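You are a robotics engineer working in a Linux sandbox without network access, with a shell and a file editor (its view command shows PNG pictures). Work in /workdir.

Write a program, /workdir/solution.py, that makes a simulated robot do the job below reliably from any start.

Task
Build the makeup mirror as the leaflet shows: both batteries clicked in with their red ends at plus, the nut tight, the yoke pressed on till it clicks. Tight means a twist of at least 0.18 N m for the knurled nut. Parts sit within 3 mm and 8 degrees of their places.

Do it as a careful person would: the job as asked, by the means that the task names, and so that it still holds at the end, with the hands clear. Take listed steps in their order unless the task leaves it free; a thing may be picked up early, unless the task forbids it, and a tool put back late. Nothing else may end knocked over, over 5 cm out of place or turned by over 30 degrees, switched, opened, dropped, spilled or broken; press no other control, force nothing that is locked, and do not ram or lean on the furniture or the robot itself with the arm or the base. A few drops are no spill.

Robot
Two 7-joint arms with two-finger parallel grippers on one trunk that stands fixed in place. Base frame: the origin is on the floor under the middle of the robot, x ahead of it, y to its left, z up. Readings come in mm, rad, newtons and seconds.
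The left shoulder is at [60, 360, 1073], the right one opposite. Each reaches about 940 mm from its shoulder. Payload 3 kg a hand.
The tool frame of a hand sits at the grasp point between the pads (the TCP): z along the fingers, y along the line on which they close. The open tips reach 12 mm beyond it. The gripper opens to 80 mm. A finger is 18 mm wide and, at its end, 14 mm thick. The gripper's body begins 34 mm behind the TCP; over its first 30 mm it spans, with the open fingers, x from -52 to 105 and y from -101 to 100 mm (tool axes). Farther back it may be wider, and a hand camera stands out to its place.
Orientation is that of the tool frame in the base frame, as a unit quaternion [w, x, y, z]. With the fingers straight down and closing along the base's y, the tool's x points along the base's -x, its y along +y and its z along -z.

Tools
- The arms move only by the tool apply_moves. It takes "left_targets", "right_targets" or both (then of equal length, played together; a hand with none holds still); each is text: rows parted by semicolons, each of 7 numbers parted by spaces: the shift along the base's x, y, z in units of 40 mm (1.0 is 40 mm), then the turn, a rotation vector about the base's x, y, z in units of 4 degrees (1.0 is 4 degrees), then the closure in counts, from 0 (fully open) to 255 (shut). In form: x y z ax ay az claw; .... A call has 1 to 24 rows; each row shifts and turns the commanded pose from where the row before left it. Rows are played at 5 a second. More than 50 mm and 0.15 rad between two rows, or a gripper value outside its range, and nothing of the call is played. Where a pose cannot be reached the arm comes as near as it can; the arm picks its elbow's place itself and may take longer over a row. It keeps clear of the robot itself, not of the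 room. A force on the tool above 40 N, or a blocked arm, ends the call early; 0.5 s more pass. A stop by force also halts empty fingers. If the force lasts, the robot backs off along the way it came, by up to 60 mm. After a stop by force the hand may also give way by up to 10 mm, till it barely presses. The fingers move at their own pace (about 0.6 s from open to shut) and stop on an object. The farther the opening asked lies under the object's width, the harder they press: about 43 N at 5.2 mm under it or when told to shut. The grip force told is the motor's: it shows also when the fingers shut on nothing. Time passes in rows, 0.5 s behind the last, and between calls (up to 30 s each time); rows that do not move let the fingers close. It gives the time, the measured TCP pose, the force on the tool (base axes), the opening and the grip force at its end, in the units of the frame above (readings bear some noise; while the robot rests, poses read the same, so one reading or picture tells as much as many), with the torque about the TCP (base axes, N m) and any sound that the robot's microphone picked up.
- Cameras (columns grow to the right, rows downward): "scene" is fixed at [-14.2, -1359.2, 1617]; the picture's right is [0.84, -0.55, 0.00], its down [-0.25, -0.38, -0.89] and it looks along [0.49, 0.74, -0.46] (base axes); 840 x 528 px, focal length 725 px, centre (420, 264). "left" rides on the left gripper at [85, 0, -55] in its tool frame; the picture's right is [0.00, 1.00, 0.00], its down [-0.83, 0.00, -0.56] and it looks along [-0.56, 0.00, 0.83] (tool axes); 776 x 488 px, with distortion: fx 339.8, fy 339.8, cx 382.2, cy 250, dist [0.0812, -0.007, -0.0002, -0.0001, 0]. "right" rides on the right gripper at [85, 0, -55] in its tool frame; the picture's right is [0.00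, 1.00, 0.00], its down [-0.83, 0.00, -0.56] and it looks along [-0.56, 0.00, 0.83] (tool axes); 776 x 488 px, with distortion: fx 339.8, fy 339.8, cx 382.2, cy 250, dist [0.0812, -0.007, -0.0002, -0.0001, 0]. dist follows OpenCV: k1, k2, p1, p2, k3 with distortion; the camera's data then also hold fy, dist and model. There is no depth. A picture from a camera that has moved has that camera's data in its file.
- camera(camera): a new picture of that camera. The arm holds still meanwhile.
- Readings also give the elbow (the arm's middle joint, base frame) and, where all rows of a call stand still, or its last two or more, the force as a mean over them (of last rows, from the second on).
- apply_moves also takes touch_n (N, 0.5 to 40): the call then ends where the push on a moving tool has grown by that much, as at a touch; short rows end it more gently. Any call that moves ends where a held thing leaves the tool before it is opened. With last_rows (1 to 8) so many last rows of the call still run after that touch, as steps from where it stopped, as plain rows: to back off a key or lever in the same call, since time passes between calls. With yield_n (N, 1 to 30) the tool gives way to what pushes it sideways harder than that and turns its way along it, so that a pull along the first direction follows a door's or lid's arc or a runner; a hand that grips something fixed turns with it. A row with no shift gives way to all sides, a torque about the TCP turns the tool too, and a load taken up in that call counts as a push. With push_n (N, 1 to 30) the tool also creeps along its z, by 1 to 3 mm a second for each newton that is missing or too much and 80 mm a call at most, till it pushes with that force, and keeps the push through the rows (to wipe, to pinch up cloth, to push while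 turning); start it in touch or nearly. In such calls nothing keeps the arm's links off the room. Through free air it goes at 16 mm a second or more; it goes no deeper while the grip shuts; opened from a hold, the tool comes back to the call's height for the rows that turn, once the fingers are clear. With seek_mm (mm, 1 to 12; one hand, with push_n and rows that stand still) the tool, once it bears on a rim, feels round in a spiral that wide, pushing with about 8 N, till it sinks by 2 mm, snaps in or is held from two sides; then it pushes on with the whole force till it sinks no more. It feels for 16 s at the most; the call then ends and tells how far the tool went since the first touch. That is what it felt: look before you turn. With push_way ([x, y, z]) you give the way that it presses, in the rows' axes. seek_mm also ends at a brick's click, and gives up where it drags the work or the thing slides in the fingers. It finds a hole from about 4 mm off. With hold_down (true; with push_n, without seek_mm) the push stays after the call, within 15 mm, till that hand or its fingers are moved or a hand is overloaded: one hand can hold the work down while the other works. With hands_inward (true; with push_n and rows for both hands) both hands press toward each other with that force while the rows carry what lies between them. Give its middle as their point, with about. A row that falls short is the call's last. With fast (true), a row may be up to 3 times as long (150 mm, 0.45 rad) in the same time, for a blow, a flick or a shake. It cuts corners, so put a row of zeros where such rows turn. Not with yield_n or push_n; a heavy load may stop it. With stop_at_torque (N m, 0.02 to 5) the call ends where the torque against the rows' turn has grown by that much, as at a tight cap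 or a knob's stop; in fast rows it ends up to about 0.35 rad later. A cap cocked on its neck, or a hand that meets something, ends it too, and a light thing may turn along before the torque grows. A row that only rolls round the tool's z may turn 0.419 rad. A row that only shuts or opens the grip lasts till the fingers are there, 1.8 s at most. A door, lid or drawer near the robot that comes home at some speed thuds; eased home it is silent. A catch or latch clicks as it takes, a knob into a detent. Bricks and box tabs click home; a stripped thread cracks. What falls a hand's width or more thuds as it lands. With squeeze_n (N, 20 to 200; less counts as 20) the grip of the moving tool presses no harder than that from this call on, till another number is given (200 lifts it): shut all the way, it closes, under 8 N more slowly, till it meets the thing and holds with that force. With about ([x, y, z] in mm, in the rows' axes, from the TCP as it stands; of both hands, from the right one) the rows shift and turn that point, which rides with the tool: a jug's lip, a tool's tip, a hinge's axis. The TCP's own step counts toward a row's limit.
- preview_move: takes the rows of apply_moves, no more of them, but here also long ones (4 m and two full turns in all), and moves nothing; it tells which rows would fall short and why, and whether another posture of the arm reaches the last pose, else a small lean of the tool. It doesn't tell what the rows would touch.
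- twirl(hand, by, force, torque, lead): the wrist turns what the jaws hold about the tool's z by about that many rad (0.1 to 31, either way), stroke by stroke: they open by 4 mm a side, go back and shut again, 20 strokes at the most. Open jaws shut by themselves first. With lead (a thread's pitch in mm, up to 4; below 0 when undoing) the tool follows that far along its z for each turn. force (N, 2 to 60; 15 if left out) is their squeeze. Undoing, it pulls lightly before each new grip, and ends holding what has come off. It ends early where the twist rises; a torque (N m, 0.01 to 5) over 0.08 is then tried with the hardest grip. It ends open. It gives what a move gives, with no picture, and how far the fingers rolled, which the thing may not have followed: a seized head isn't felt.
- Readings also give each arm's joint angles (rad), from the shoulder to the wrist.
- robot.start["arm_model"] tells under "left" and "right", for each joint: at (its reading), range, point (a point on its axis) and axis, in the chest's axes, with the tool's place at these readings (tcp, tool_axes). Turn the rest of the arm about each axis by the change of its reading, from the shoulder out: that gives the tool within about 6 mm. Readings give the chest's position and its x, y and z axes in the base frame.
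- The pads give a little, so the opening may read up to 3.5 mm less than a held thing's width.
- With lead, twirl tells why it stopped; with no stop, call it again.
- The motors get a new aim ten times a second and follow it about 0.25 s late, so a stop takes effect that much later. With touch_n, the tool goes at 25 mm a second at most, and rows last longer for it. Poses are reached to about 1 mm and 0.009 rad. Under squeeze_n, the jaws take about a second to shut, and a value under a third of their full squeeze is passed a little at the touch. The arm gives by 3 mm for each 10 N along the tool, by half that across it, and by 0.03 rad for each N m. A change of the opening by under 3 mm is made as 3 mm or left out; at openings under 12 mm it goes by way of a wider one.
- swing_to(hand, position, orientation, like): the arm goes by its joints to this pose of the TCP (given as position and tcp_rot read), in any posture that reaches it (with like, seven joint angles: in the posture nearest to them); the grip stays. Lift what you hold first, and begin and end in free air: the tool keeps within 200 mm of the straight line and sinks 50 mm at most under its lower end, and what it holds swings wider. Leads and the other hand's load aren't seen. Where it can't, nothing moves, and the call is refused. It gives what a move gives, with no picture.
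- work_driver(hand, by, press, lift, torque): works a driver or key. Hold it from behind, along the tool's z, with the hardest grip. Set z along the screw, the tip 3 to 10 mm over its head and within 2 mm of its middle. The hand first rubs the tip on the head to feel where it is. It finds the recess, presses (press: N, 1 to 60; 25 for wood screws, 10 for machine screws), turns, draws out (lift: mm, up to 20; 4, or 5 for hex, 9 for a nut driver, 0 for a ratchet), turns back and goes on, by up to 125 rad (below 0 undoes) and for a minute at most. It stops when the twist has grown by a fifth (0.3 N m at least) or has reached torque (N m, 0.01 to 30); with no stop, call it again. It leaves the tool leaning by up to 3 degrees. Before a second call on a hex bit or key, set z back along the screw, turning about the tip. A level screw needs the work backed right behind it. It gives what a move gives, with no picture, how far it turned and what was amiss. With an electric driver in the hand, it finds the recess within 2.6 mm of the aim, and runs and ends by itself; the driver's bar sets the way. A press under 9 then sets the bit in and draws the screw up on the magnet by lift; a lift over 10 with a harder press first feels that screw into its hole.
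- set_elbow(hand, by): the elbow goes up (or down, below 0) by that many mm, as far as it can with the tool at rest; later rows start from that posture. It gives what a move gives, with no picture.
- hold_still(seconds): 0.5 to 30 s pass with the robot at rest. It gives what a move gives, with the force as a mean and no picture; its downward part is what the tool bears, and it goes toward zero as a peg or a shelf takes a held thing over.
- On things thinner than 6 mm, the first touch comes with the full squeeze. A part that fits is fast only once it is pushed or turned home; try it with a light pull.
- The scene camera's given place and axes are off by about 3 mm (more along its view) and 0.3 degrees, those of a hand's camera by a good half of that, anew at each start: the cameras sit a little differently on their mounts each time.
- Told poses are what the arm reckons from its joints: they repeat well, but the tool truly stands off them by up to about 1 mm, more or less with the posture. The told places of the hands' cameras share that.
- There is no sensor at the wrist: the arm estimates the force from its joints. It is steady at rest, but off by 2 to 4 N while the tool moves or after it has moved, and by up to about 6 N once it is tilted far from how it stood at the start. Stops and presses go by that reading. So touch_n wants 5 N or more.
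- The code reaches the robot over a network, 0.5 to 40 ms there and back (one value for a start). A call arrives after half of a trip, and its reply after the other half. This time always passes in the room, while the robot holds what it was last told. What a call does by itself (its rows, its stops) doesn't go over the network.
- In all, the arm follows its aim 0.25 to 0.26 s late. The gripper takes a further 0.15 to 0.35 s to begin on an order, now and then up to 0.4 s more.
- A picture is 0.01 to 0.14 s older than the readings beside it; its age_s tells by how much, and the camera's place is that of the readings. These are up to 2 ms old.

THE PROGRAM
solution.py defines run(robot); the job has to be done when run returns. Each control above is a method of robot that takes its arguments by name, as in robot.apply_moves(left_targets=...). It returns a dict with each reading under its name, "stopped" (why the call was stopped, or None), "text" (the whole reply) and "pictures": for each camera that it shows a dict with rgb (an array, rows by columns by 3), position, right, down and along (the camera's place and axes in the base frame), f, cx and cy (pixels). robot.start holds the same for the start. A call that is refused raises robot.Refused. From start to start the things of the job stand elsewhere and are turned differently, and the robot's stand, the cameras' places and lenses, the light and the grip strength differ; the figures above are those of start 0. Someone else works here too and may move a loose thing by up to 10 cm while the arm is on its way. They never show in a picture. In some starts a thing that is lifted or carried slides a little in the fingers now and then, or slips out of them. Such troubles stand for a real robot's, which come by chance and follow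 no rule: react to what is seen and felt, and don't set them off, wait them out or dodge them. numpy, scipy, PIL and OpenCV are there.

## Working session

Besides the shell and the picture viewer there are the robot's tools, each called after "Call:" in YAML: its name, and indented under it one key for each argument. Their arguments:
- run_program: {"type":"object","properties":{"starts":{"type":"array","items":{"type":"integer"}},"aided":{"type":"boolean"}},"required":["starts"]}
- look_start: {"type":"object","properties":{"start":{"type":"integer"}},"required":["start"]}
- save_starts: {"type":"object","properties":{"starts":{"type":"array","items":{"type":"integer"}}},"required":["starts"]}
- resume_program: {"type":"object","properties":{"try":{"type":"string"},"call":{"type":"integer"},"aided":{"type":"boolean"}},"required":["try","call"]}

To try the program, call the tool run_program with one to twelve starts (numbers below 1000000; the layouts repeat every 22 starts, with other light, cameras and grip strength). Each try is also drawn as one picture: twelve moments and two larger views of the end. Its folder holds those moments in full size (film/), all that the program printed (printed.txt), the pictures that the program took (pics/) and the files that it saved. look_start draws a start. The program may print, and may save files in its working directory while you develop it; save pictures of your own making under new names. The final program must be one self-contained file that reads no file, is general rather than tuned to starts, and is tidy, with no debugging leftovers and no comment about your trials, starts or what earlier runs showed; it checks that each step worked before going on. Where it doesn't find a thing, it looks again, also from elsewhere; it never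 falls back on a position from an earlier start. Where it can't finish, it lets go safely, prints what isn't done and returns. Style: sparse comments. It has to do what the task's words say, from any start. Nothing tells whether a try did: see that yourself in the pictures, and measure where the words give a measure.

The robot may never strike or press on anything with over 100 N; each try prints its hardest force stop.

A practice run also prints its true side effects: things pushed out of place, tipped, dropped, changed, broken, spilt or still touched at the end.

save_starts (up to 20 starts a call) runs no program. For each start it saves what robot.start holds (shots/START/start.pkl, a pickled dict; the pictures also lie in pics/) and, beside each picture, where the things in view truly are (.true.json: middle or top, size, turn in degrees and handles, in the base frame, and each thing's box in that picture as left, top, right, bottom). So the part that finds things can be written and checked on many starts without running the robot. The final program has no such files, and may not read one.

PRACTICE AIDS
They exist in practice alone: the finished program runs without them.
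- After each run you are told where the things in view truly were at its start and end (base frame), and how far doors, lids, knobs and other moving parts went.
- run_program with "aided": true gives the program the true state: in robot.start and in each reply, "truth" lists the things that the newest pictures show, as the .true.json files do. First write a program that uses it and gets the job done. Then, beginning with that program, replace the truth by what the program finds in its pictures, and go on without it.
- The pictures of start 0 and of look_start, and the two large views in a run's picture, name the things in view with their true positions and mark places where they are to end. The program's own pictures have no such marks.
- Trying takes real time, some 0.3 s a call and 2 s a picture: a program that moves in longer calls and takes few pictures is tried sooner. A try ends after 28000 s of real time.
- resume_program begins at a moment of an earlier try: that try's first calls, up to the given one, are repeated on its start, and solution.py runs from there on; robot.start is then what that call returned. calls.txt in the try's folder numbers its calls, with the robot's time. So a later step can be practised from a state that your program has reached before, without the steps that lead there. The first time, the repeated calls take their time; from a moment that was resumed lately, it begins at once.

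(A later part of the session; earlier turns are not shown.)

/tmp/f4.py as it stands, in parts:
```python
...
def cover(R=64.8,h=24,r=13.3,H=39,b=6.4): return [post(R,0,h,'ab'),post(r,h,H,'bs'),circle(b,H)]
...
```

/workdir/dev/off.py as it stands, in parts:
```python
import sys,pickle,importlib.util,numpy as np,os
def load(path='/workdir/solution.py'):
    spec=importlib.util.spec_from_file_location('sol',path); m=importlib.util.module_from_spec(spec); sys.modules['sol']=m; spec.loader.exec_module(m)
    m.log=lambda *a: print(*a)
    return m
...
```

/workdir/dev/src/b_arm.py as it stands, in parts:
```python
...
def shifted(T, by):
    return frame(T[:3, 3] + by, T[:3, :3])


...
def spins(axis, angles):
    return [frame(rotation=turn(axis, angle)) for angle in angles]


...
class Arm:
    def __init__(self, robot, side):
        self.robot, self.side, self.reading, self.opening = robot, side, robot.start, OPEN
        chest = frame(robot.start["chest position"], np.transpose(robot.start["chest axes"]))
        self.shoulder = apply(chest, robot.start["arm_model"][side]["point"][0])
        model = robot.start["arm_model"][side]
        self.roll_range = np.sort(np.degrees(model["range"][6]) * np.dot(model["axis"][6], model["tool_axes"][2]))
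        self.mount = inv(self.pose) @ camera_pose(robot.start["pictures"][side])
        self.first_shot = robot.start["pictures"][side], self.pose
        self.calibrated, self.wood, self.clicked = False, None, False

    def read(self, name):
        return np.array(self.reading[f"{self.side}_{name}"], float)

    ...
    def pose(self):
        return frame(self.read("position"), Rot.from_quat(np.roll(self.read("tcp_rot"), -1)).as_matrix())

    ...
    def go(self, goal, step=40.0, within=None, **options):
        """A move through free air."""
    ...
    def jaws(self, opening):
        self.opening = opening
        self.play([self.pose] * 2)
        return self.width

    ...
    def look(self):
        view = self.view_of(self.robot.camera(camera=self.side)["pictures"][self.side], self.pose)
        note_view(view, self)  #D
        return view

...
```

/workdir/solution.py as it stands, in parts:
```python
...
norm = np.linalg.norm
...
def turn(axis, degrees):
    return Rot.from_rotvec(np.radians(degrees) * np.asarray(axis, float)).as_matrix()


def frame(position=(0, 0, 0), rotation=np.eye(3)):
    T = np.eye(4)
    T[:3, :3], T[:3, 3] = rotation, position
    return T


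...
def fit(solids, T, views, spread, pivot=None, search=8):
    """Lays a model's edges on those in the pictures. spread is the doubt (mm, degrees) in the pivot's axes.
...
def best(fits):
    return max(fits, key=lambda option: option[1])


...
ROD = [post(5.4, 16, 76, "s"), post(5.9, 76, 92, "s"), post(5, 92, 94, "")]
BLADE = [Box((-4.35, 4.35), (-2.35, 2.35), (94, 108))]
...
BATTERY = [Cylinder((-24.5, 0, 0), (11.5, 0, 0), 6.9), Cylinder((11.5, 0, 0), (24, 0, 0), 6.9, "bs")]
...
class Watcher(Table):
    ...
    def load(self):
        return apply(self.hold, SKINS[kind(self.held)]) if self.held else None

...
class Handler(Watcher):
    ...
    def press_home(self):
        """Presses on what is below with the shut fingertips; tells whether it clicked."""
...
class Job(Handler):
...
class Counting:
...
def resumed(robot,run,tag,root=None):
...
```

Call:
run_program:
  starts: [68,69,73,76]
  aided: true

```text
start 68: the program ran to its end; ended at 463 s after 403 calls; force stops 0; side effects: none; picture: runs/049_start68/film.png
truly, at the start (base frame, mm): mirror base middle [740.0, -76.0, 794.0], turned -114.0 degrees; battery cover middle [643.0, 217.0, 759.0], turned 168.0 degrees; column middle [597.0, -88.0, 752.0], turned -48.0 degrees; mirror head middle [770.0, -533.0, 813.0], turned -81.0 degrees; battery middle [485.0, 14.0, 755.0], turned -94.0 degrees; battery middle [529.0, 10.0, 755.0], turned 86.0 degrees; knurled nut middle [756.0, 86.0, 746.0], turned 45.0 degrees; yoke middle [582.0, -342.0, 797.0], turned -100.0 degrees; yoke rest middle [582.0, -342.0, 752.0], turned -100.0 degrees; battery rest middle [507.0, 12.0, 746.0], turned -94.0 degrees
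truly, at the end (base frame, mm): mirror base middle [741.0, -74.0, 794.0], turned -115.0 degrees; battery cover middle [643.0, 217.0, 759.0], turned 168.0 degrees; column middle [597.0, -88.0, 752.0], turned -48.0 degrees; mirror head middle [770.0, -533.0, 813.0], turned -81.0 degrees; battery middle [766.0, -86.0, 774.0], turned -115.0 degrees; battery middle [721.0, -63.0, 772.0], turned -126.0 degrees; knurled nut middle [756.0, 86.0, 746.0], turned 45.0 degrees; yoke middle [582.0, -342.0, 797.0], turned -100.0 degrees; yoke rest middle [582.0, -342.0, 752.0], turned -100.0 degrees
[-2.5, 2.5]
the first battery: the battery is not on its clips
the first battery: the battery lies askew on its clips
the first battery: the battery lies askew on its clips
the first battery: the battery lies askew on its clips
the first battery: the battery lies askew on its clips
the first battery: the battery lies askew on its clips
the first battery: the battery lies askew on its clips
the first battery: the battery lies askew on its clips
the first battery: the battery lies askew on its clips
the first battery: the battery lies askew on its clips
Not done: the first battery, the second battery

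start 69: the program ran to its end; ended at 456 s after 385 calls; force stops 0; side effects: none; picture: runs/049_start69/film.png
truly, at the start (base frame, mm): mirror base middle [674.0, -212.0, 794.0], turned -101.0 degrees; battery cover middle [723.0, 16.0, 759.0], turned -101.0 degrees; column middle [566.0, -121.0, 752.0], turned 26.0 degrees; mirror head middle [774.0, -492.0, 813.0], turned -81.0 degrees; battery middle [552.0, -18.0, 755.0], turned -90.0 degrees; battery middle [596.0, -18.0, 755.0], turned 90.0 degrees; knurled nut middle [590.0, 173.0, 746.0], turned -120.0 degrees; yoke middle [596.0, -417.0, 797.0], turned -103.0 degrees; yoke rest middle [596.0, -417.0, 752.0], turned -103.0 degrees; battery rest middle [574.0, -18.0, 746.0], turned -90.0 degrees; mirror rest middle [774.0, -492.0, 779.0], turned -81.0 degrees
truly, at the end (base frame, mm): mirror base middle [674.0, -213.0, 794.0], turned -102.0 degrees; battery cover middle [723.0, 16.0, 759.0], turned -101.0 degrees; column middle [566.0, -121.0, 752.0], turned 26.0 degrees; mirror head middle [774.0, -492.0, 813.0], turned -81.0 degrees; battery middle [701.0, -218.0, 774.0], turned -102.0 degrees; battery middle [596.0, -18.0, 755.0], turned 90.0 degrees; knurled nut middle [590.0, 173.0, 746.0], turned -120.0 degrees; yoke middle [596.0, -417.0, 797.0], turned -103.0 degrees; yoke rest middle [596.0, -417.0, 752.0], turned -103.0 degrees
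[-2.5, 2.5]
the first battery: the battery lies askew on its clips
the first battery: the battery lies askew on its clips
the first battery: the battery lies askew on its clips
the first battery: the battery lies askew on its clips
the first battery: the battery lies askew on its clips
the first battery: the battery lies askew on its clips
the first battery: the battery lies askew on its clips
the first battery: the battery lies askew on its clips
the first battery: the battery lies askew on its clips
the first battery: the battery lies askew on its clips
Not done: the first battery, the second battery

start 73: the program ran to its end; ended at 508 s after 433 calls; force stops 0; side effects: none; picture: runs/049_start73/film.png
truly, at the start (base frame, mm): mirror base middle [783.0, -191.0, 794.0], turned -130.0 degrees; battery cover middle [680.0, 264.0, 759.0], turned 67.0 degrees; column middle [785.0, 50.0, 752.0], turned 140.0 degrees; mirror head middle [837.0, -406.0, 813.0], turned -69.0 degrees; battery middle [663.0, 19.0, 755.0], turned -53.0 degrees; battery middle [698.0, 45.0, 755.0], turned 127.0 degrees; knurled nut middle [548.0, 128.0, 746.0], turned 151.0 degrees; yoke middle [582.0, -273.0, 797.0], turned -78.0 degrees; yoke rest middle [582.0, -273.0, 752.0], turned -78.0 degrees; battery rest middle [680.0, 32.0, 746.0], turned -53.0 degrees
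truly, at the end (base frame, mm): mirror base middle [783.0, -191.0, 794.0], turned -130.0 degrees; battery cover middle [680.0, 264.0, 759.0], turned 67.0 degrees; column middle [785.0, 50.0, 752.0], turned 140.0 degrees; mirror head middle [837.0, -406.0, 813.0], turned -69.0 degrees; battery middle [804.0, -208.0, 773.0], turned -129.0 degrees; battery middle [763.0, -174.0, 767.0], turned -129.0 degrees; knurled nut middle [548.0, 128.0, 746.0], turned 151.0 degrees; yoke middle [582.0, -273.0, 797.0], turned -78.0 degrees; yoke rest middle [582.0, -273.0, 752.0], turned -78.0 degrees
[4.5, -4.5]
the first battery: stopped in row 1 (right hand): the held thing left the tool; the comma
the second battery: the battery lies askew on its clips
the second battery: the battery lies askew on its clips
the second battery: the battery lies askew on its clips
the second battery: the battery lies askew on its clips
the second battery: the battery lies askew on its clips
the second battery: the battery lies askew on its clips
the second battery: the battery lies askew on its clips
the second battery: the battery lies askew on its clips
the second battery: the battery lies askew on its clips
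the second battery: the battery lies askew on its clips
Not done: the second battery

start 76: the program ran to its end; ended at 448 s after 385 calls; force stops 0; side effects: none; picture: runs/049_start76/film.png
truly, at the start (base frame, mm): mirror base middle [738.0, -209.0, 794.0], turned 2.0 degrees; battery cover middle [781.0, 86.0, 759.0], turned 95.0 degrees; column middle [643.0, -235.0, 752.0], turned 101.0 degrees; mirror head middle [847.0, -400.0, 813.0], turned -98.0 degrees; battery middle [571.0, 15.0, 755.0], turned -94.0 degrees; battery middle [615.0, 12.0, 755.0], turned 86.0 degrees; knurled nut middle [667.0, 197.0, 746.0], turned 63.0 degrees; yoke middle [610.0, -363.0, 797.0], turned -118.0 degrees; battery rest middle [593.0, 14.0, 746.0], turned -94.0 degrees; yoke rest middle [610.0, -363.0, 752.0], turned -118.0 degrees; mirror rest middle [847.0, -400.0, 779.0], turned -98.0 degrees
truly, at the end (base frame, mm): mirror base middle [739.0, -208.0, 794.0], turned 2.0 degrees; battery cover middle [781.0, 86.0, 759.0], turned 95.0 degrees; column middle [643.0, -235.0, 752.0], turned 101.0 degrees; mirror head middle [847.0, -400.0, 813.0], turned -98.0 degrees; battery middle [571.0, 15.0, 755.0], turned -94.0 degrees; battery middle [738.0, -182.0, 773.0], turned 1.0 degrees; knurled nut middle [667.0, 197.0, 746.0], turned 63.0 degrees; yoke middle [610.0, -363.0, 797.0], turned -118.0 degrees; yoke rest middle [610.0, -363.0, 752.0], turned -118.0 degrees
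[-2.5, 2.5]
the first battery: the battery lies askew on its clips
the first battery: the battery lies askew on its clips
the first battery: the battery lies askew on its clips
the first battery: the battery lies askew on its clips
the first battery: the battery lies askew on its clips
the first battery: the battery lies askew on its clips
the first battery: the battery lies askew on its clips
the first battery: the battery lies askew on its clips
the first battery: the battery lies askew on its clips
the first battery: the battery lies askew on its clips
Not done: the first battery, the second battery
```

```bash
cd /workdir; dev/sm 049 'level|click|TROUBLE|seat |held batt|measure .* base'
```

```text
== 049_start68
[11] measure 0.86 base err (-0.5 -0.2 0.2) yaw -0.1; [26] held battery err (-0.0 -0.1 -0.7) yaw 0.5; [32] held battery err (0.2 0.2 -0.9) yaw -1.6; [32] measure 0.72 base err (0.2 -0.0 0.2) yaw 0.3; [42] level 0.23 (-1.0 0.5 -3.1 -0.0 -0.7 -0.0); [42] TROUBLE the first battery the battery is not on its clips; [71] held battery err (-0.1 0.1 -1.7) yaw 0.8; [76] held battery err (-0.4 0.0 -1.2) yaw 1.8; [76] measure 0.71 base err (-0.8 0.6 -0.0) yaw 0.0; [87] level 0.84 (-0.6 0.6 1.2 0.1 -10.0 -0.8); [94] level 0.86 (-0.4 0.6 1.0 0.1 -10.0 -0.7); [102] level 0.83 (-0.4 0.7 1.4 0.1 -10.1 -0.7); [109] level 0.84 (-0.6 0.7 1.2 0.0 -10.0 -0.6); [113] TROUBLE the first battery the battery lies askew on its clips; [132] level 0.86 (-0.3 0.6 1.3 0.1 -10.2 -0.7); [139] level 0.84 (-0.4 0.7 1.2 0.1 -10.0 -0.7); [146] level 0.86 (-0.4 0.6 1.1 0.1 -10.0 -0.7); [153] level 0.84 (-0.5 0.6 1.2 0.0 -9.7 -0.5); [157] TROUBLE the first battery the battery lies askew on its clips; [164] level 0.83 (-0.2 0.6 1.3 0.1 -10.0 -0.7); [171] level 0.84 (-0.5 0.6 1.1 0.0 -10.2 -0.6);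 [179] level 0.84 (-0.4 0.5 1.0 0.0 -10.0 -0.6); [187] level 0.85 (-0.7 0.7 1.1 0.1 -10.2 -0.7); [191] TROUBLE the first battery the battery lies askew on its clips; [201] level 0.85 (-0.8 0.6 1.0 0.0 -10.2 -0.6); [208] level 0.83 (-0.5 0.7 1.3 0.1 -10.1 -0.7); [216] level 0.85 (-0.6 0.7 1.1 0.0 -10.1 -0.5); [224] level 0.84 (-0.6 0.8 1.8 0.0 -11.1 -0.4); [228] TROUBLE the first battery the battery lies askew on its clips; [235] level 0.84 (-0.7 0.7 1.8 0.0 -10.9 -0.3); [242] level 0.84 (-0.7 0.6 1.3 0.0 -10.8 -0.5); [249] level 0.83 (-0.7 0.8 1.3 0.0 -11.0 -0.5); [256] level 0.83 (-0.9 0.8 1.4 0.0 -10.9 -0.6); [260] TROUBLE the first battery the battery lies askew on its clips; [267] level 0.85 (-1.1 0.6 1.4 0.0 -11.0 -0.4); [275] level 0.81 (-0.6 0.5 0.9 0.0 -10.4 -0.6); [284] level 0.84 (-1.0 0.6 1.3 0.1 -10.6 -0.8); [292] level 0.83 (-0.8 0.6 1.0 0.1 -10.3 -0.7); [296] TROUBLE the first battery the battery lies askew on its clips; [306] level 0.82 (-0.8 0.6 1.7 0.0 -12.3 -0.5); [314] level 0.84 (-1.1 0.7 2.0 0.0 -12.2 -0.4); [321] level 0.82 (-0.7 0.8 1.8 0.0 -11.9 -0.0); [328] level 0.82 (-1.1 0.8 1.5 0.0 -11.6 -0.1); [332] TROUBLE the first battery the battery lies askew on its clips; [339] level 0.83 (-1.1 0.8 1.4 0.0 -11.7 -0.1); [346] level 0.84 (-1.1 0.7 1.5 0.0 -11.7 -0.3); [353] level 0.83 (-1.0 0.6 1.4 0.0 -10.8 -0.1); [361] level 0.84 (-0.8 0.7 1.1 0.0 -10.9 -0.1); [365] TROUBLE the first battery the battery lies askew on its clips; [372] level 0.83 (-0.9 0.6 0.9 0.0 -11.0 -0.3); [379] level 0.84 (-1.1 0.6 0.9 0.0 -10.9 -0.1); [386] level 0.84 (-1.3 0.8 1.9 0.0 -11.0 -0.2); [393] level 0.84 (-1.2 0.6 1.2 0.0 -11.2 -0.3); [397] TROUBLE the first battery the battery lies askew on its clips;
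== 049_start69
[11] measure 0.85 base err (-0.7 -0.3 0.9) yaw 0.4; [26] held battery err (0.4 0.4 -1.7) yaw -0.5; [31] held battery err (-0.2 0.2 -1.5) yaw 1.8; [31] measure 0.69 base err (-0.2 0.4 0.3) yaw 0.0; [43] level 0.78 (-1.3 0.1 2.1 -0.1 12.6 -0.7); [50] level 0.77 (-0.4 -0.0 1.5 -0.0 12.2 -0.4); [57] level 0.79 (0.4 -0.4 2.2 0.0 13.8 0.3); [64] level 0.81 (0.5 -0.3 2.0 0.0 13.7 0.1); [68] TROUBLE the first battery the battery lies askew on its clips; [87] level 0.77 (0.6 -0.3 1.9 -0.1 11.5 -1.0); [94] level 0.76 (0.3 -0.4 1.1 -0.1 11.7 -0.9); [102] level 0.78 (0.6 -0.4 2.1 0.0 13.7 0.0); [110] level 0.78 (0.5 -0.1 1.4 -0.0 12.1 -0.6); [114] TROUBLE the first battery the battery lies askew on its clips; [121] level 0.78 (-0.3 0.0 2.0 -0.0 11.9 -0.6); [128] level 0.76 (0.7 -0.2 1.5 -0.1 12.2 -0.7); [136] level 0.76 (0.7 -0.2 1.5 -0.0 12.1 -0.6); [143] level 0.77 (0.6 -0.4 1.3 -0.1 12.0 -0.8); [147] TROUBLE the first battery the battery lies askew on its clips; [154] level 0.79 (0.7 -0.5 1.2 -0.1 11.9 -1.0); [161] level 0.75 (0.9 -0.2 0.8 -0.1 12.5 -0.7); [169] level 0.74 (0.9 0.0 1.3 0.0 11.2 -1.4); [176] level 0.77 (0.7 -0.3 1.7 -0.0 13.8 -0.0); [180] TROUBLE the first battery the battery lies askew on its clips; [189] level 0.75 (0.4 -0.0 2.2 -0.0 12.3 -0.6); [196] level 0.77 (0.5 -0.0 1.8 -0.0 12.5 -0.4); [203] level 0.77 (0.6 -0.4 0.9 -0.1 12.4 -0.8); [211] level 0.77 (0.7 -0.1 1.4 -0.0 12.2 -0.6); [215] TROUBLE the first battery the battery lies askew on its clips; [222] level 0.76 (0.5 -0.2 1.6 -0.1 12.6 -0.9); [229] level 0.75 (0.6 -0.6 1.9 -0.0 14.1 -0.1); [237] level 0.76 (0.6 -0.1 1.6 -0.1 13.1 -0.7); [244] level 0.76 (0.5 -0.2 1.6 -0.1 12.9 -1.0); [248] TROUBLE the first battery the battery lies askew on its clips; [255] level 0.77 (0.3 -0.1 1.8 -0.1 12.5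 -0.8); [263] level 0.75 (0.4 -0.2 1.6 -0.1 13.0 -0.9); [270] level 0.79 (0.4 -0.2 1.7 -0.1 12.5 -0.9); [277] level 0.76 (0.6 -0.2 1.8 -0.1 13.2 -0.8); [281] TROUBLE the first battery the battery lies askew on its clips; [290] level 0.75 (0.5 -0.1 2.7 -0.0 12.9 -0.4); [297] level 0.76 (0.4 -0.4 2.2 -0.0 14.1 -0.2); [304] level 0.75 (1.0 -0.1 0.9 0.0 11.6 -1.6); [311] level 0.75 (0.7 -0.2 1.6 -0.1 12.4 -0.8); [315] TROUBLE the first battery the battery lies askew on its clips; [322] level 0.78 (0.6 -0.4 2.0 -0.0 13.9 -0.4); [330] level 0.77 (0.7 -0.5 2.5 -0.0 14.2 -0.3); [337] level 0.75 (0.8 -0.1 1.4 0.0 11.5 -1.5); [344] level 0.76 (0.9 -0.2 1.4 -0.1 12.6 -0.8); [348] TROUBLE the first battery the battery lies askew on its clips; [355] level 0.75 (0.4 -0.2 2.1 -0.0 12.9 -0.5); [362] level 0.76 (0.7 -0.2 1.9 -0.1 12.8 -0.8); [369] level 0.76 (0.8 -0.3 1.9 -0.0 14.2 -0.2); [376] level 0.76 (0.8 -0.4 1.6 -0.1 12.5 -0.7); [380] TROUBLE the first battery the battery lies askew on its clips;
== 049_start73
[11] measure 0.80 base err (-0.5 0.1 0.2) yaw -0.2; [26] held battery err (0.2 -0.3 -2.2) yaw 0.0; [31] held battery err (0.2 0.4 -1.8) yaw -0.3; [31] measure 0.69 base err (0.2 0.0 -0.1) yaw 0.1; [35] TROUBLE the first battery stopped in row 1 (right hand): the held thing left the tool; the commanded pose; [56] level 0.76 (-0.5 -0.3 0.6 -0.1 -2.3 0.6); [59] click True height 786.1; [62] measure 0.79 base err (0.1 0.1 0.3) yaw -0.1; [62] seat battery 0.74 (-0.8 1.2 1.4 0.0 0.6 0.2); [75] held battery err (-0.8 0.1 -1.6) yaw -0.5; [80] held battery err (-1.2 1.1 0.2) yaw 0.0; [80] measure 0.67 base err (-0.2 -0.0 0.1) yaw -0.3; [90] level 0.81 (-0.6 0.2 0.7 -0.1 -13.9 1.1); [97] level 0.79 (-0.6 0.1 0.9 -0.1 -14.6 0.6); [104] level 0.79 (-0.6 0.1 0.8 -0.1 -14.4 0.8); [111] level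 0.80 (-0.8 0.0 0.8 -0.1 -14.2 0.8); [115] TROUBLE the second battery the battery lies askew on its clips; [135] level 0.81 (-0.8 0.0 0.8 -0.1 -14.0 0.9); [144] level 0.80 (-1.0 -0.0 0.8 -0.1 -13.9 0.7); [151] level 0.79 (-0.8 -0.1 0.6 -0.0 -14.1 0.5); [158] level 0.79 (-0.8 -0.0 0.6 -0.1 -14.1 0.7); [162] TROUBLE the second battery the battery lies askew on its clips; [169] level 0.81 (-1.0 -0.1 0.6 -0.1 -13.9 0.8); [176] level 0.80 (-0.9 -0.2 1.0 -0.0 -14.1 0.6); [183] level 0.81 (-0.9 -0.1 1.0 -0.0 -14.0 0.6); [190] level 0.79 (-0.9 -0.0 0.7 -0.0 -14.0 0.6); [194] TROUBLE the second battery the battery lies askew on its clips; [201] level 0.80 (-1.2 -0.2 0.6 -0.1 -13.8 0.8); [208] level 0.78 (-0.9 0.0 0.6 -0.0 -14.0 0.5); [216] level 0.79 (-0.8 0.0 0.7 -0.1 -13.9 0.7); [223] level 0.81 (-1.0 -0.1 0.8 -0.0 -13.9 0.6); [227] TROUBLE the second battery the battery lies askew on its clips; [236] level 0.79 (-0.8 -0.1 0.6 -0.1 -14.1 0.7); [243] level 0.81 (-0.8 -0.0 0.6 -0.1 -14.1 0.7); [250] level 0.79 (-1.0 0.0 0.8 -0.1 -14.1 0.7); [257] level 0.80 (-0.8 -0.0 0.8 -0.1 -14.0 0.7); [261] TROUBLE the second battery the battery lies askew on its clips; [268] level 0.80 (-0.7 -0.0 0.7 -0.1 -14.0 0.7); [275] level 0.80 (-0.8 -0.0 1.2 -0.0 -13.9 0.6); [283] level 0.79 (-0.7 -0.1 0.5 -0.0 -13.8 0.5); [290] level 0.79 (-1.3 0.1 1.4 -0.0 -14.1 0.5); [294] TROUBLE the second battery the battery lies askew on its clips; [301] level 0.79 (-1.2 -0.1 1.0 -0.1 -13.9 0.6); [308] level 0.80 (-0.7 -0.1 0.4 -0.0 -14.0 0.5); [315] level 0.79 (-0.8 -0.1 0.6 -0.0 -14.0 0.6); [324] level 0.80 (-1.1 -0.0 0.6 -0.0 -14.0 0.6); [328] TROUBLE the second battery the battery lies askew on its clips; [337] level 0.79 (-0.9 -0.1 0.5 -0.0 -14.0 0.5); [344] level 0.79 (-0.9 0.0 0.8 -0.0 -14.0 0.5); [351]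 level 0.81 (-1.0 0.1 0.6 -0.1 -13.8 0.7); [359] level 0.80 (-1.1 -0.0 0.6 -0.0 -13.9 0.6); [363] TROUBLE the second battery the battery lies askew on its clips; [370] level 0.80 (-1.0 0.0 0.8 -0.1 -13.8 0.6); [378] level 0.80 (-0.9 -0.0 0.6 -0.1 -13.9 0.7); [385] level 0.79 (-1.0 0.0 0.7 -0.1 -13.8 0.6); [392] level 0.81 (-1.2 -0.1 0.5 -0.0 -13.8 0.5); [396] TROUBLE the second battery the battery lies askew on its clips; [403] level 0.80 (-0.9 -0.0 0.6 -0.0 -14.1 0.3); [410] level 0.80 (-0.9 -0.1 0.6 -0.0 -13.9 0.5); [417] level 0.81 (-0.9 -0.0 0.7 -0.0 -14.0 0.6); [424] level 0.81 (-1.0 0.1 0.9 -0.0 -14.0 0.6); [428] TROUBLE the second battery the battery lies askew on its clips;
== 049_start76
[14] measure 0.89 base err (-0.5 -0.4 0.6) yaw 0.1; [29] held battery err (-0.2 -0.8 -0.7) yaw -0.0; [34] held battery err (-0.3 -0.6 -1.1) yaw -0.2; [34] measure 0.77 base err (0.0 -0.4 0.2) yaw 0.3; [43] level 0.89 (-1.4 -0.2 1.6 -0.0 12.0 -0.5); [50] level 0.86 (-0.6 -0.4 1.5 -0.1 11.6 -0.7); [57] level 0.87 (0.2 -0.4 1.7 -0.1 11.6 -0.7); [64] level 0.84 (0.4 -0.2 1.8 0.0 11.1 -1.3); [68] TROUBLE the first battery the battery lies askew on its clips; [89] level 0.86 (0.5 -0.3 1.8 -0.0 12.4 -0.3); [97] level 0.87 (0.3 -0.2 1.7 -0.0 12.1 -0.6); [104] level 0.86 (0.6 -0.2 1.6 -0.0 12.1 -0.5); [111] level 0.87 (0.6 -0.6 1.5 -0.0 12.4 -0.2); [115] TROUBLE the first battery the battery lies askew on its clips; [123] level 0.89 (0.6 -0.4 1.5 -0.0 12.2 -0.3); [130] level 0.86 (0.5 -0.3 1.5 -0.0 12.2 -0.2); [137] level 0.84 (0.5 -0.4 1.7 -0.0 12.3 -0.2); [146] level 0.86 (0.4 -0.4 1.6 -0.0 11.8 -0.6); [150] TROUBLE the first battery the battery lies askew on its clips; [157] level 0.85 (0.6 -0.2 2.0 -0.0 12.1 -0.4); [164] level 0.86 (0.6 -0.1 1.8 -0.0 12.0 -0.4); [172] level 0.87 (0.6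 0.0 1.5 0.0 11.3 -1.1); [179] level 0.85 (0.6 -0.0 1.5 0.0 11.2 -1.1); [183] TROUBLE the first battery the battery lies askew on its clips; [192] level 0.85 (0.2 -0.4 1.9 -0.0 12.0 -0.3); [199] level 0.87 (0.5 -0.4 1.6 -0.0 12.0 -0.6); [206] level 0.87 (0.5 -0.3 1.8 -0.0 12.0 -0.6); [213] level 0.87 (0.5 -0.4 1.6 -0.0 12.1 -0.3); [217] TROUBLE the first battery the battery lies askew on its clips; [224] level 0.84 (0.5 -0.4 1.9 -0.0 12.1 -0.3); [231] level 0.86 (0.4 -0.4 1.6 -0.0 11.9 -0.4); [238] level 0.86 (0.5 -0.3 1.9 -0.0 12.0 -0.5); [245] level 0.88 (0.5 -0.1 2.2 -0.0 12.5 -0.3); [249] TROUBLE the first battery the battery lies askew on its clips; [256] level 0.86 (0.6 -0.1 2.2 -0.0 12.4 -0.2); [263] level 0.87 (0.6 -0.4 1.7 -0.0 12.2 -0.4); [271] level 0.88 (0.5 -0.3 1.9 -0.0 12.3 -0.4); [278] level 0.89 (0.4 -0.5 1.6 -0.0 12.2 -0.5); [282] TROUBLE the first battery the battery lies askew on its clips; [291] level 0.83 (0.6 -0.4 1.8 -0.0 12.4 -0.3); [298] level 0.87 (0.5 -0.4 1.8 -0.0 12.3 -0.4); [305] level 0.87 (0.5 -0.1 1.8 -0.0 12.2 -0.5); [312] level 0.87 (0.8 -0.4 1.7 -0.0 12.2 -0.5); [316] TROUBLE the first battery the battery lies askew on its clips; [323] level 0.85 (0.8 -0.3 2.0 -0.0 12.4 -0.3); [330] level 0.89 (0.4 -0.2 1.7 -0.0 12.4 -0.5); [337] level 0.87 (0.5 -0.3 1.5 0.0 11.2 -1.4); [344] level 0.87 (0.7 -0.3 1.7 -0.0 12.2 -0.5); [348] TROUBLE the first battery the battery lies askew on its clips; [355] level 0.89 (0.6 -0.3 1.8 -0.0 12.0 -0.6); [362] level 0.85 (0.4 -0.3 2.2 -0.0 12.3 -0.4); [369] level 0.87 (0.5 -0.3 1.7 -0.0 11.3 -1.1); [376] level 0.86 (0.5 -0.2 1.7 0.0 11.4 -1.1); [380] TROUBLE the first battery the battery lies askew on its clips;
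```

```bash
cd /workdir; cat > dev/src/x2.py <<'EOF'

def run(robot):
    robot=Counting(robot); job=Job(robot); arm=job.right
    def state(tag):
        v=arm.look(); b=[t for t in robot.truth if t['name']=='mirror base'][0]
        t=min([t for t in robot.truth if t['name']=='battery'],key=lambda t:norm(np.array(t['centre'])-arm.pose[:3,3]))
        print(tag,t['centre'],t['yaw'],b['centre'],b['yaw']); return v,b,t
    arm.opening=arm.width
    v,b,t=state('before')
    E=frame(t['centre'],turn(Z,b['yaw'])); v.cover.append((ROD+BLADE,frame((*b['centre'][:2],740))))
    T,s=best(fit(BATTERY,E@spin,[v],np.array([2,1,2,.1,3,1])) for spin in spins(Y,(0,-11,11)))
    arm.go(shifted(arm.pose,math.copysign(10,T[2,0])*E[:3,0]+2*Z),within=1)
    print('slope %.2f'%T[2,0],job.press_home()); arm.jaws(60); state('after')
EOF
sed -i 's/self.first_shot = robot.start\["pictures"\]\[side\], self.pose/&/' dev/src/b_arm.py; dev/mk x2
python3 - <<'EOF'
s=open('/workdir/solution.py').read()
s=s.replace('    robot=Counting(robot); job=Job(robot); arm=job.right\n','''    job=resumed(Counting(robot),'049_start69','readying the base') if False else None
    import glob
    cands=[(r,pickle.load(open('/workdir/runs/%s/dbg.pkl'%r,'rb'))['states']['readying the base']) for r in('049_start68','049_start69','049_start73','049_start76')]
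    robot=Counting(robot); p=np.array(robot.hold_still(seconds=.5)['right_position'])
    r=min(cands,key=lambda c:norm(c[1]['job']['loose']['base'][:2,3]-p[:2]))[0]
    job=resumed(robot,r,'readying the base'); arm=job.right
''')
open('/workdir/solution.py','w').write(s)
EOF
```

```text
2067 lines
```

Call:
resume_program:
  try: "049_start69"
  call: 42
  aided: true

```text
start 69: the program ran to its end; ended at 79 s after 11 calls; force stops 0; side effects: none; picture: runs/050_start69/film.png
truly, at the start (base frame, mm): mirror base middle [674.0, -212.0, 794.0], turned -101.0 degrees; battery cover middle [723.0, 16.0, 759.0], turned -101.0 degrees; column middle [566.0, -121.0, 752.0], turned 26.0 degrees; mirror head middle [774.0, -492.0, 813.0], turned -81.0 degrees; battery middle [552.0, -18.0, 755.0], turned -90.0 degrees; battery middle [596.0, -18.0, 755.0], turned 90.0 degrees; knurled nut middle [590.0, 173.0, 746.0], turned -120.0 degrees; yoke middle [596.0, -417.0, 797.0], turned -103.0 degrees; yoke rest middle [596.0, -417.0, 752.0], turned -103.0 degrees; battery rest middle [574.0, -18.0, 746.0], turned -90.0 degrees; mirror rest middle [774.0, -492.0, 779.0], turned -81.0 degrees
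truly, at the end (base frame, mm): mirror base middle [674.0, -211.0, 794.0], turned -100.0 degrees; battery cover middle [723.0, 16.0, 759.0], turned -101.0 degrees; column middle [566.0, -121.0, 752.0], turned 26.0 degrees; mirror head middle [774.0, -492.0, 813.0], turned -81.0 degrees; battery middle [701.0, -216.0, 767.0], turned -101.0 degrees; battery middle [596.0, -18.0, 755.0], turned 90.0 degrees; knurled nut middle [590.0, 173.0, 746.0], turned -120.0 degrees; yoke middle [596.0, -417.0, 797.0], turned -103.0 degrees; battery rest middle [574.0, -18.0, 746.0], turned -90.0 degrees; yoke rest middle [596.0, -417.0, 752.0], turned -103.0 degrees; mirror rest middle [774.0, -492.0, 779.0], turned -81.0 degrees; mirror leaflet middle [985.0, 144.0, 873.0], turned -95.0 degrees
before [701.0, -216.0, 774.0] -101.0 [674.0, -211.0, 794.0] -100.0
slope -0.26 True
after [701.0, -216.0, 767.0] -101.0 [674.0, -211.0, 794.0] -100.0
```

Call:
resume_program:
  try: "049_start76"
  call: 56
  aided: true

```text
start 76: the program ran to its end; ended at 91 s after 10 calls; force stops 0; side effects: none; picture: runs/051_start76/film.png
truly, at the start (base frame, mm): mirror base middle [738.0, -209.0, 794.0], turned 2.0 degrees; battery cover middle [781.0, 86.0, 759.0], turned 95.0 degrees; column middle [643.0, -235.0, 752.0], turned 101.0 degrees; mirror head middle [847.0, -400.0, 813.0], turned -98.0 degrees; battery middle [571.0, 15.0, 755.0], turned -94.0 degrees; battery middle [615.0, 12.0, 755.0], turned 86.0 degrees; knurled nut middle [667.0, 197.0, 746.0], turned 63.0 degrees; yoke middle [610.0, -363.0, 797.0], turned -118.0 degrees; battery rest middle [593.0, 14.0, 746.0], turned -94.0 degrees; yoke rest middle [610.0, -363.0, 752.0],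 turned -118.0 degrees; mirror rest middle [847.0, -400.0, 779.0], turned -98.0 degrees
truly, at the end (base frame, mm): mirror base middle [739.0, -208.0, 794.0], turned 2.0 degrees; battery cover middle [781.0, 86.0, 759.0], turned 95.0 degrees; column middle [643.0, -235.0, 752.0], turned 101.0 degrees; mirror head middle [847.0, -400.0, 813.0], turned -98.0 degrees; battery middle [571.0, 15.0, 755.0], turned -94.0 degrees; battery middle [738.0, -181.0, 767.0], turned 1.0 degrees; knurled nut middle [667.0, 197.0, 746.0], turned 63.0 degrees; yoke middle [610.0, -363.0, 797.0], turned -118.0 degrees; yoke rest middle [610.0, -363.0, 752.0], turned -118.0 degrees; battery rest middle [593.0, 14.0, 746.0], turned -94.0 degrees; mirror rest middle [847.0, -400.0, 779.0], turned -98.0 degrees; mirror leaflet middle [1030.0, 16.0, 873.0], turned -94.0 degrees
before [738.0, -182.0, 774.0] 2.0 [739.0, -208.0, 794.0] 2.0
slope -0.22 True
after [738.0, -181.0, 767.0] 1.0 [739.0, -208.0, 794.0] 2.0
```

Call:
resume_program:
  try: "049_start73"
  call: 89
  aided: true

```text
start 73: the program ran to its end; ended at 137 s after 10 calls; force stops 0; side effects: none; picture: runs/052_start73/film.png
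truly, at the start (base frame, mm): mirror base middle [783.0, -191.0, 794.0], turned -130.0 degrees; battery cover middle [680.0, 264.0, 759.0], turned 67.0 degrees; column middle [785.0, 50.0, 752.0], turned 140.0 degrees; mirror head middle [837.0, -406.0, 813.0], turned -69.0 degrees; battery middle [663.0, 19.0, 755.0], turned -53.0 degrees; battery middle [698.0, 45.0, 755.0], turned 127.0 degrees; knurled nut middle [548.0, 128.0, 746.0], turned 151.0 degrees; yoke middle [582.0, -273.0, 797.0], turned -78.0 degrees; yoke rest middle [582.0, -273.0, 752.0], turned -78.0 degrees; battery rest middle [680.0, 32.0, 746.0], turned -53.0 degrees
truly, at the end (base frame, mm): mirror base middle [783.0, -191.0, 794.0], turned -130.0 degrees; battery cover middle [680.0, 264.0, 759.0], turned 67.0 degrees; column middle [785.0, 50.0, 752.0], turned 140.0 degrees; mirror head middle [837.0, -406.0, 813.0], turned -69.0 degrees; battery middle [804.0, -208.0, 767.0], turned -129.0 degrees; battery middle [763.0, -174.0, 767.0], turned -129.0 degrees; knurled nut middle [548.0, 128.0, 746.0], turned 151.0 degrees; yoke middle [582.0, -273.0, 797.0], turned -78.0 degrees; mirror rest middle [837.0, -406.0, 779.0], turned -69.0 degrees; yoke rest middle [582.0, -273.0, 752.0], turned -78.0 degrees; battery rest middle [680.0, 32.0, 746.0], turned -53.0 degrees; mirror leaflet middle [967.0, 179.0, 873.0], turned -100.0 degrees
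before [804.0, -208.0, 773.0] -129.0 [783.0, -191.0, 794.0] -130.0
slope 0.24 True
after [804.0, -208.0, 767.0] -129.0 [783.0, -191.0, 794.0] -130.0
```

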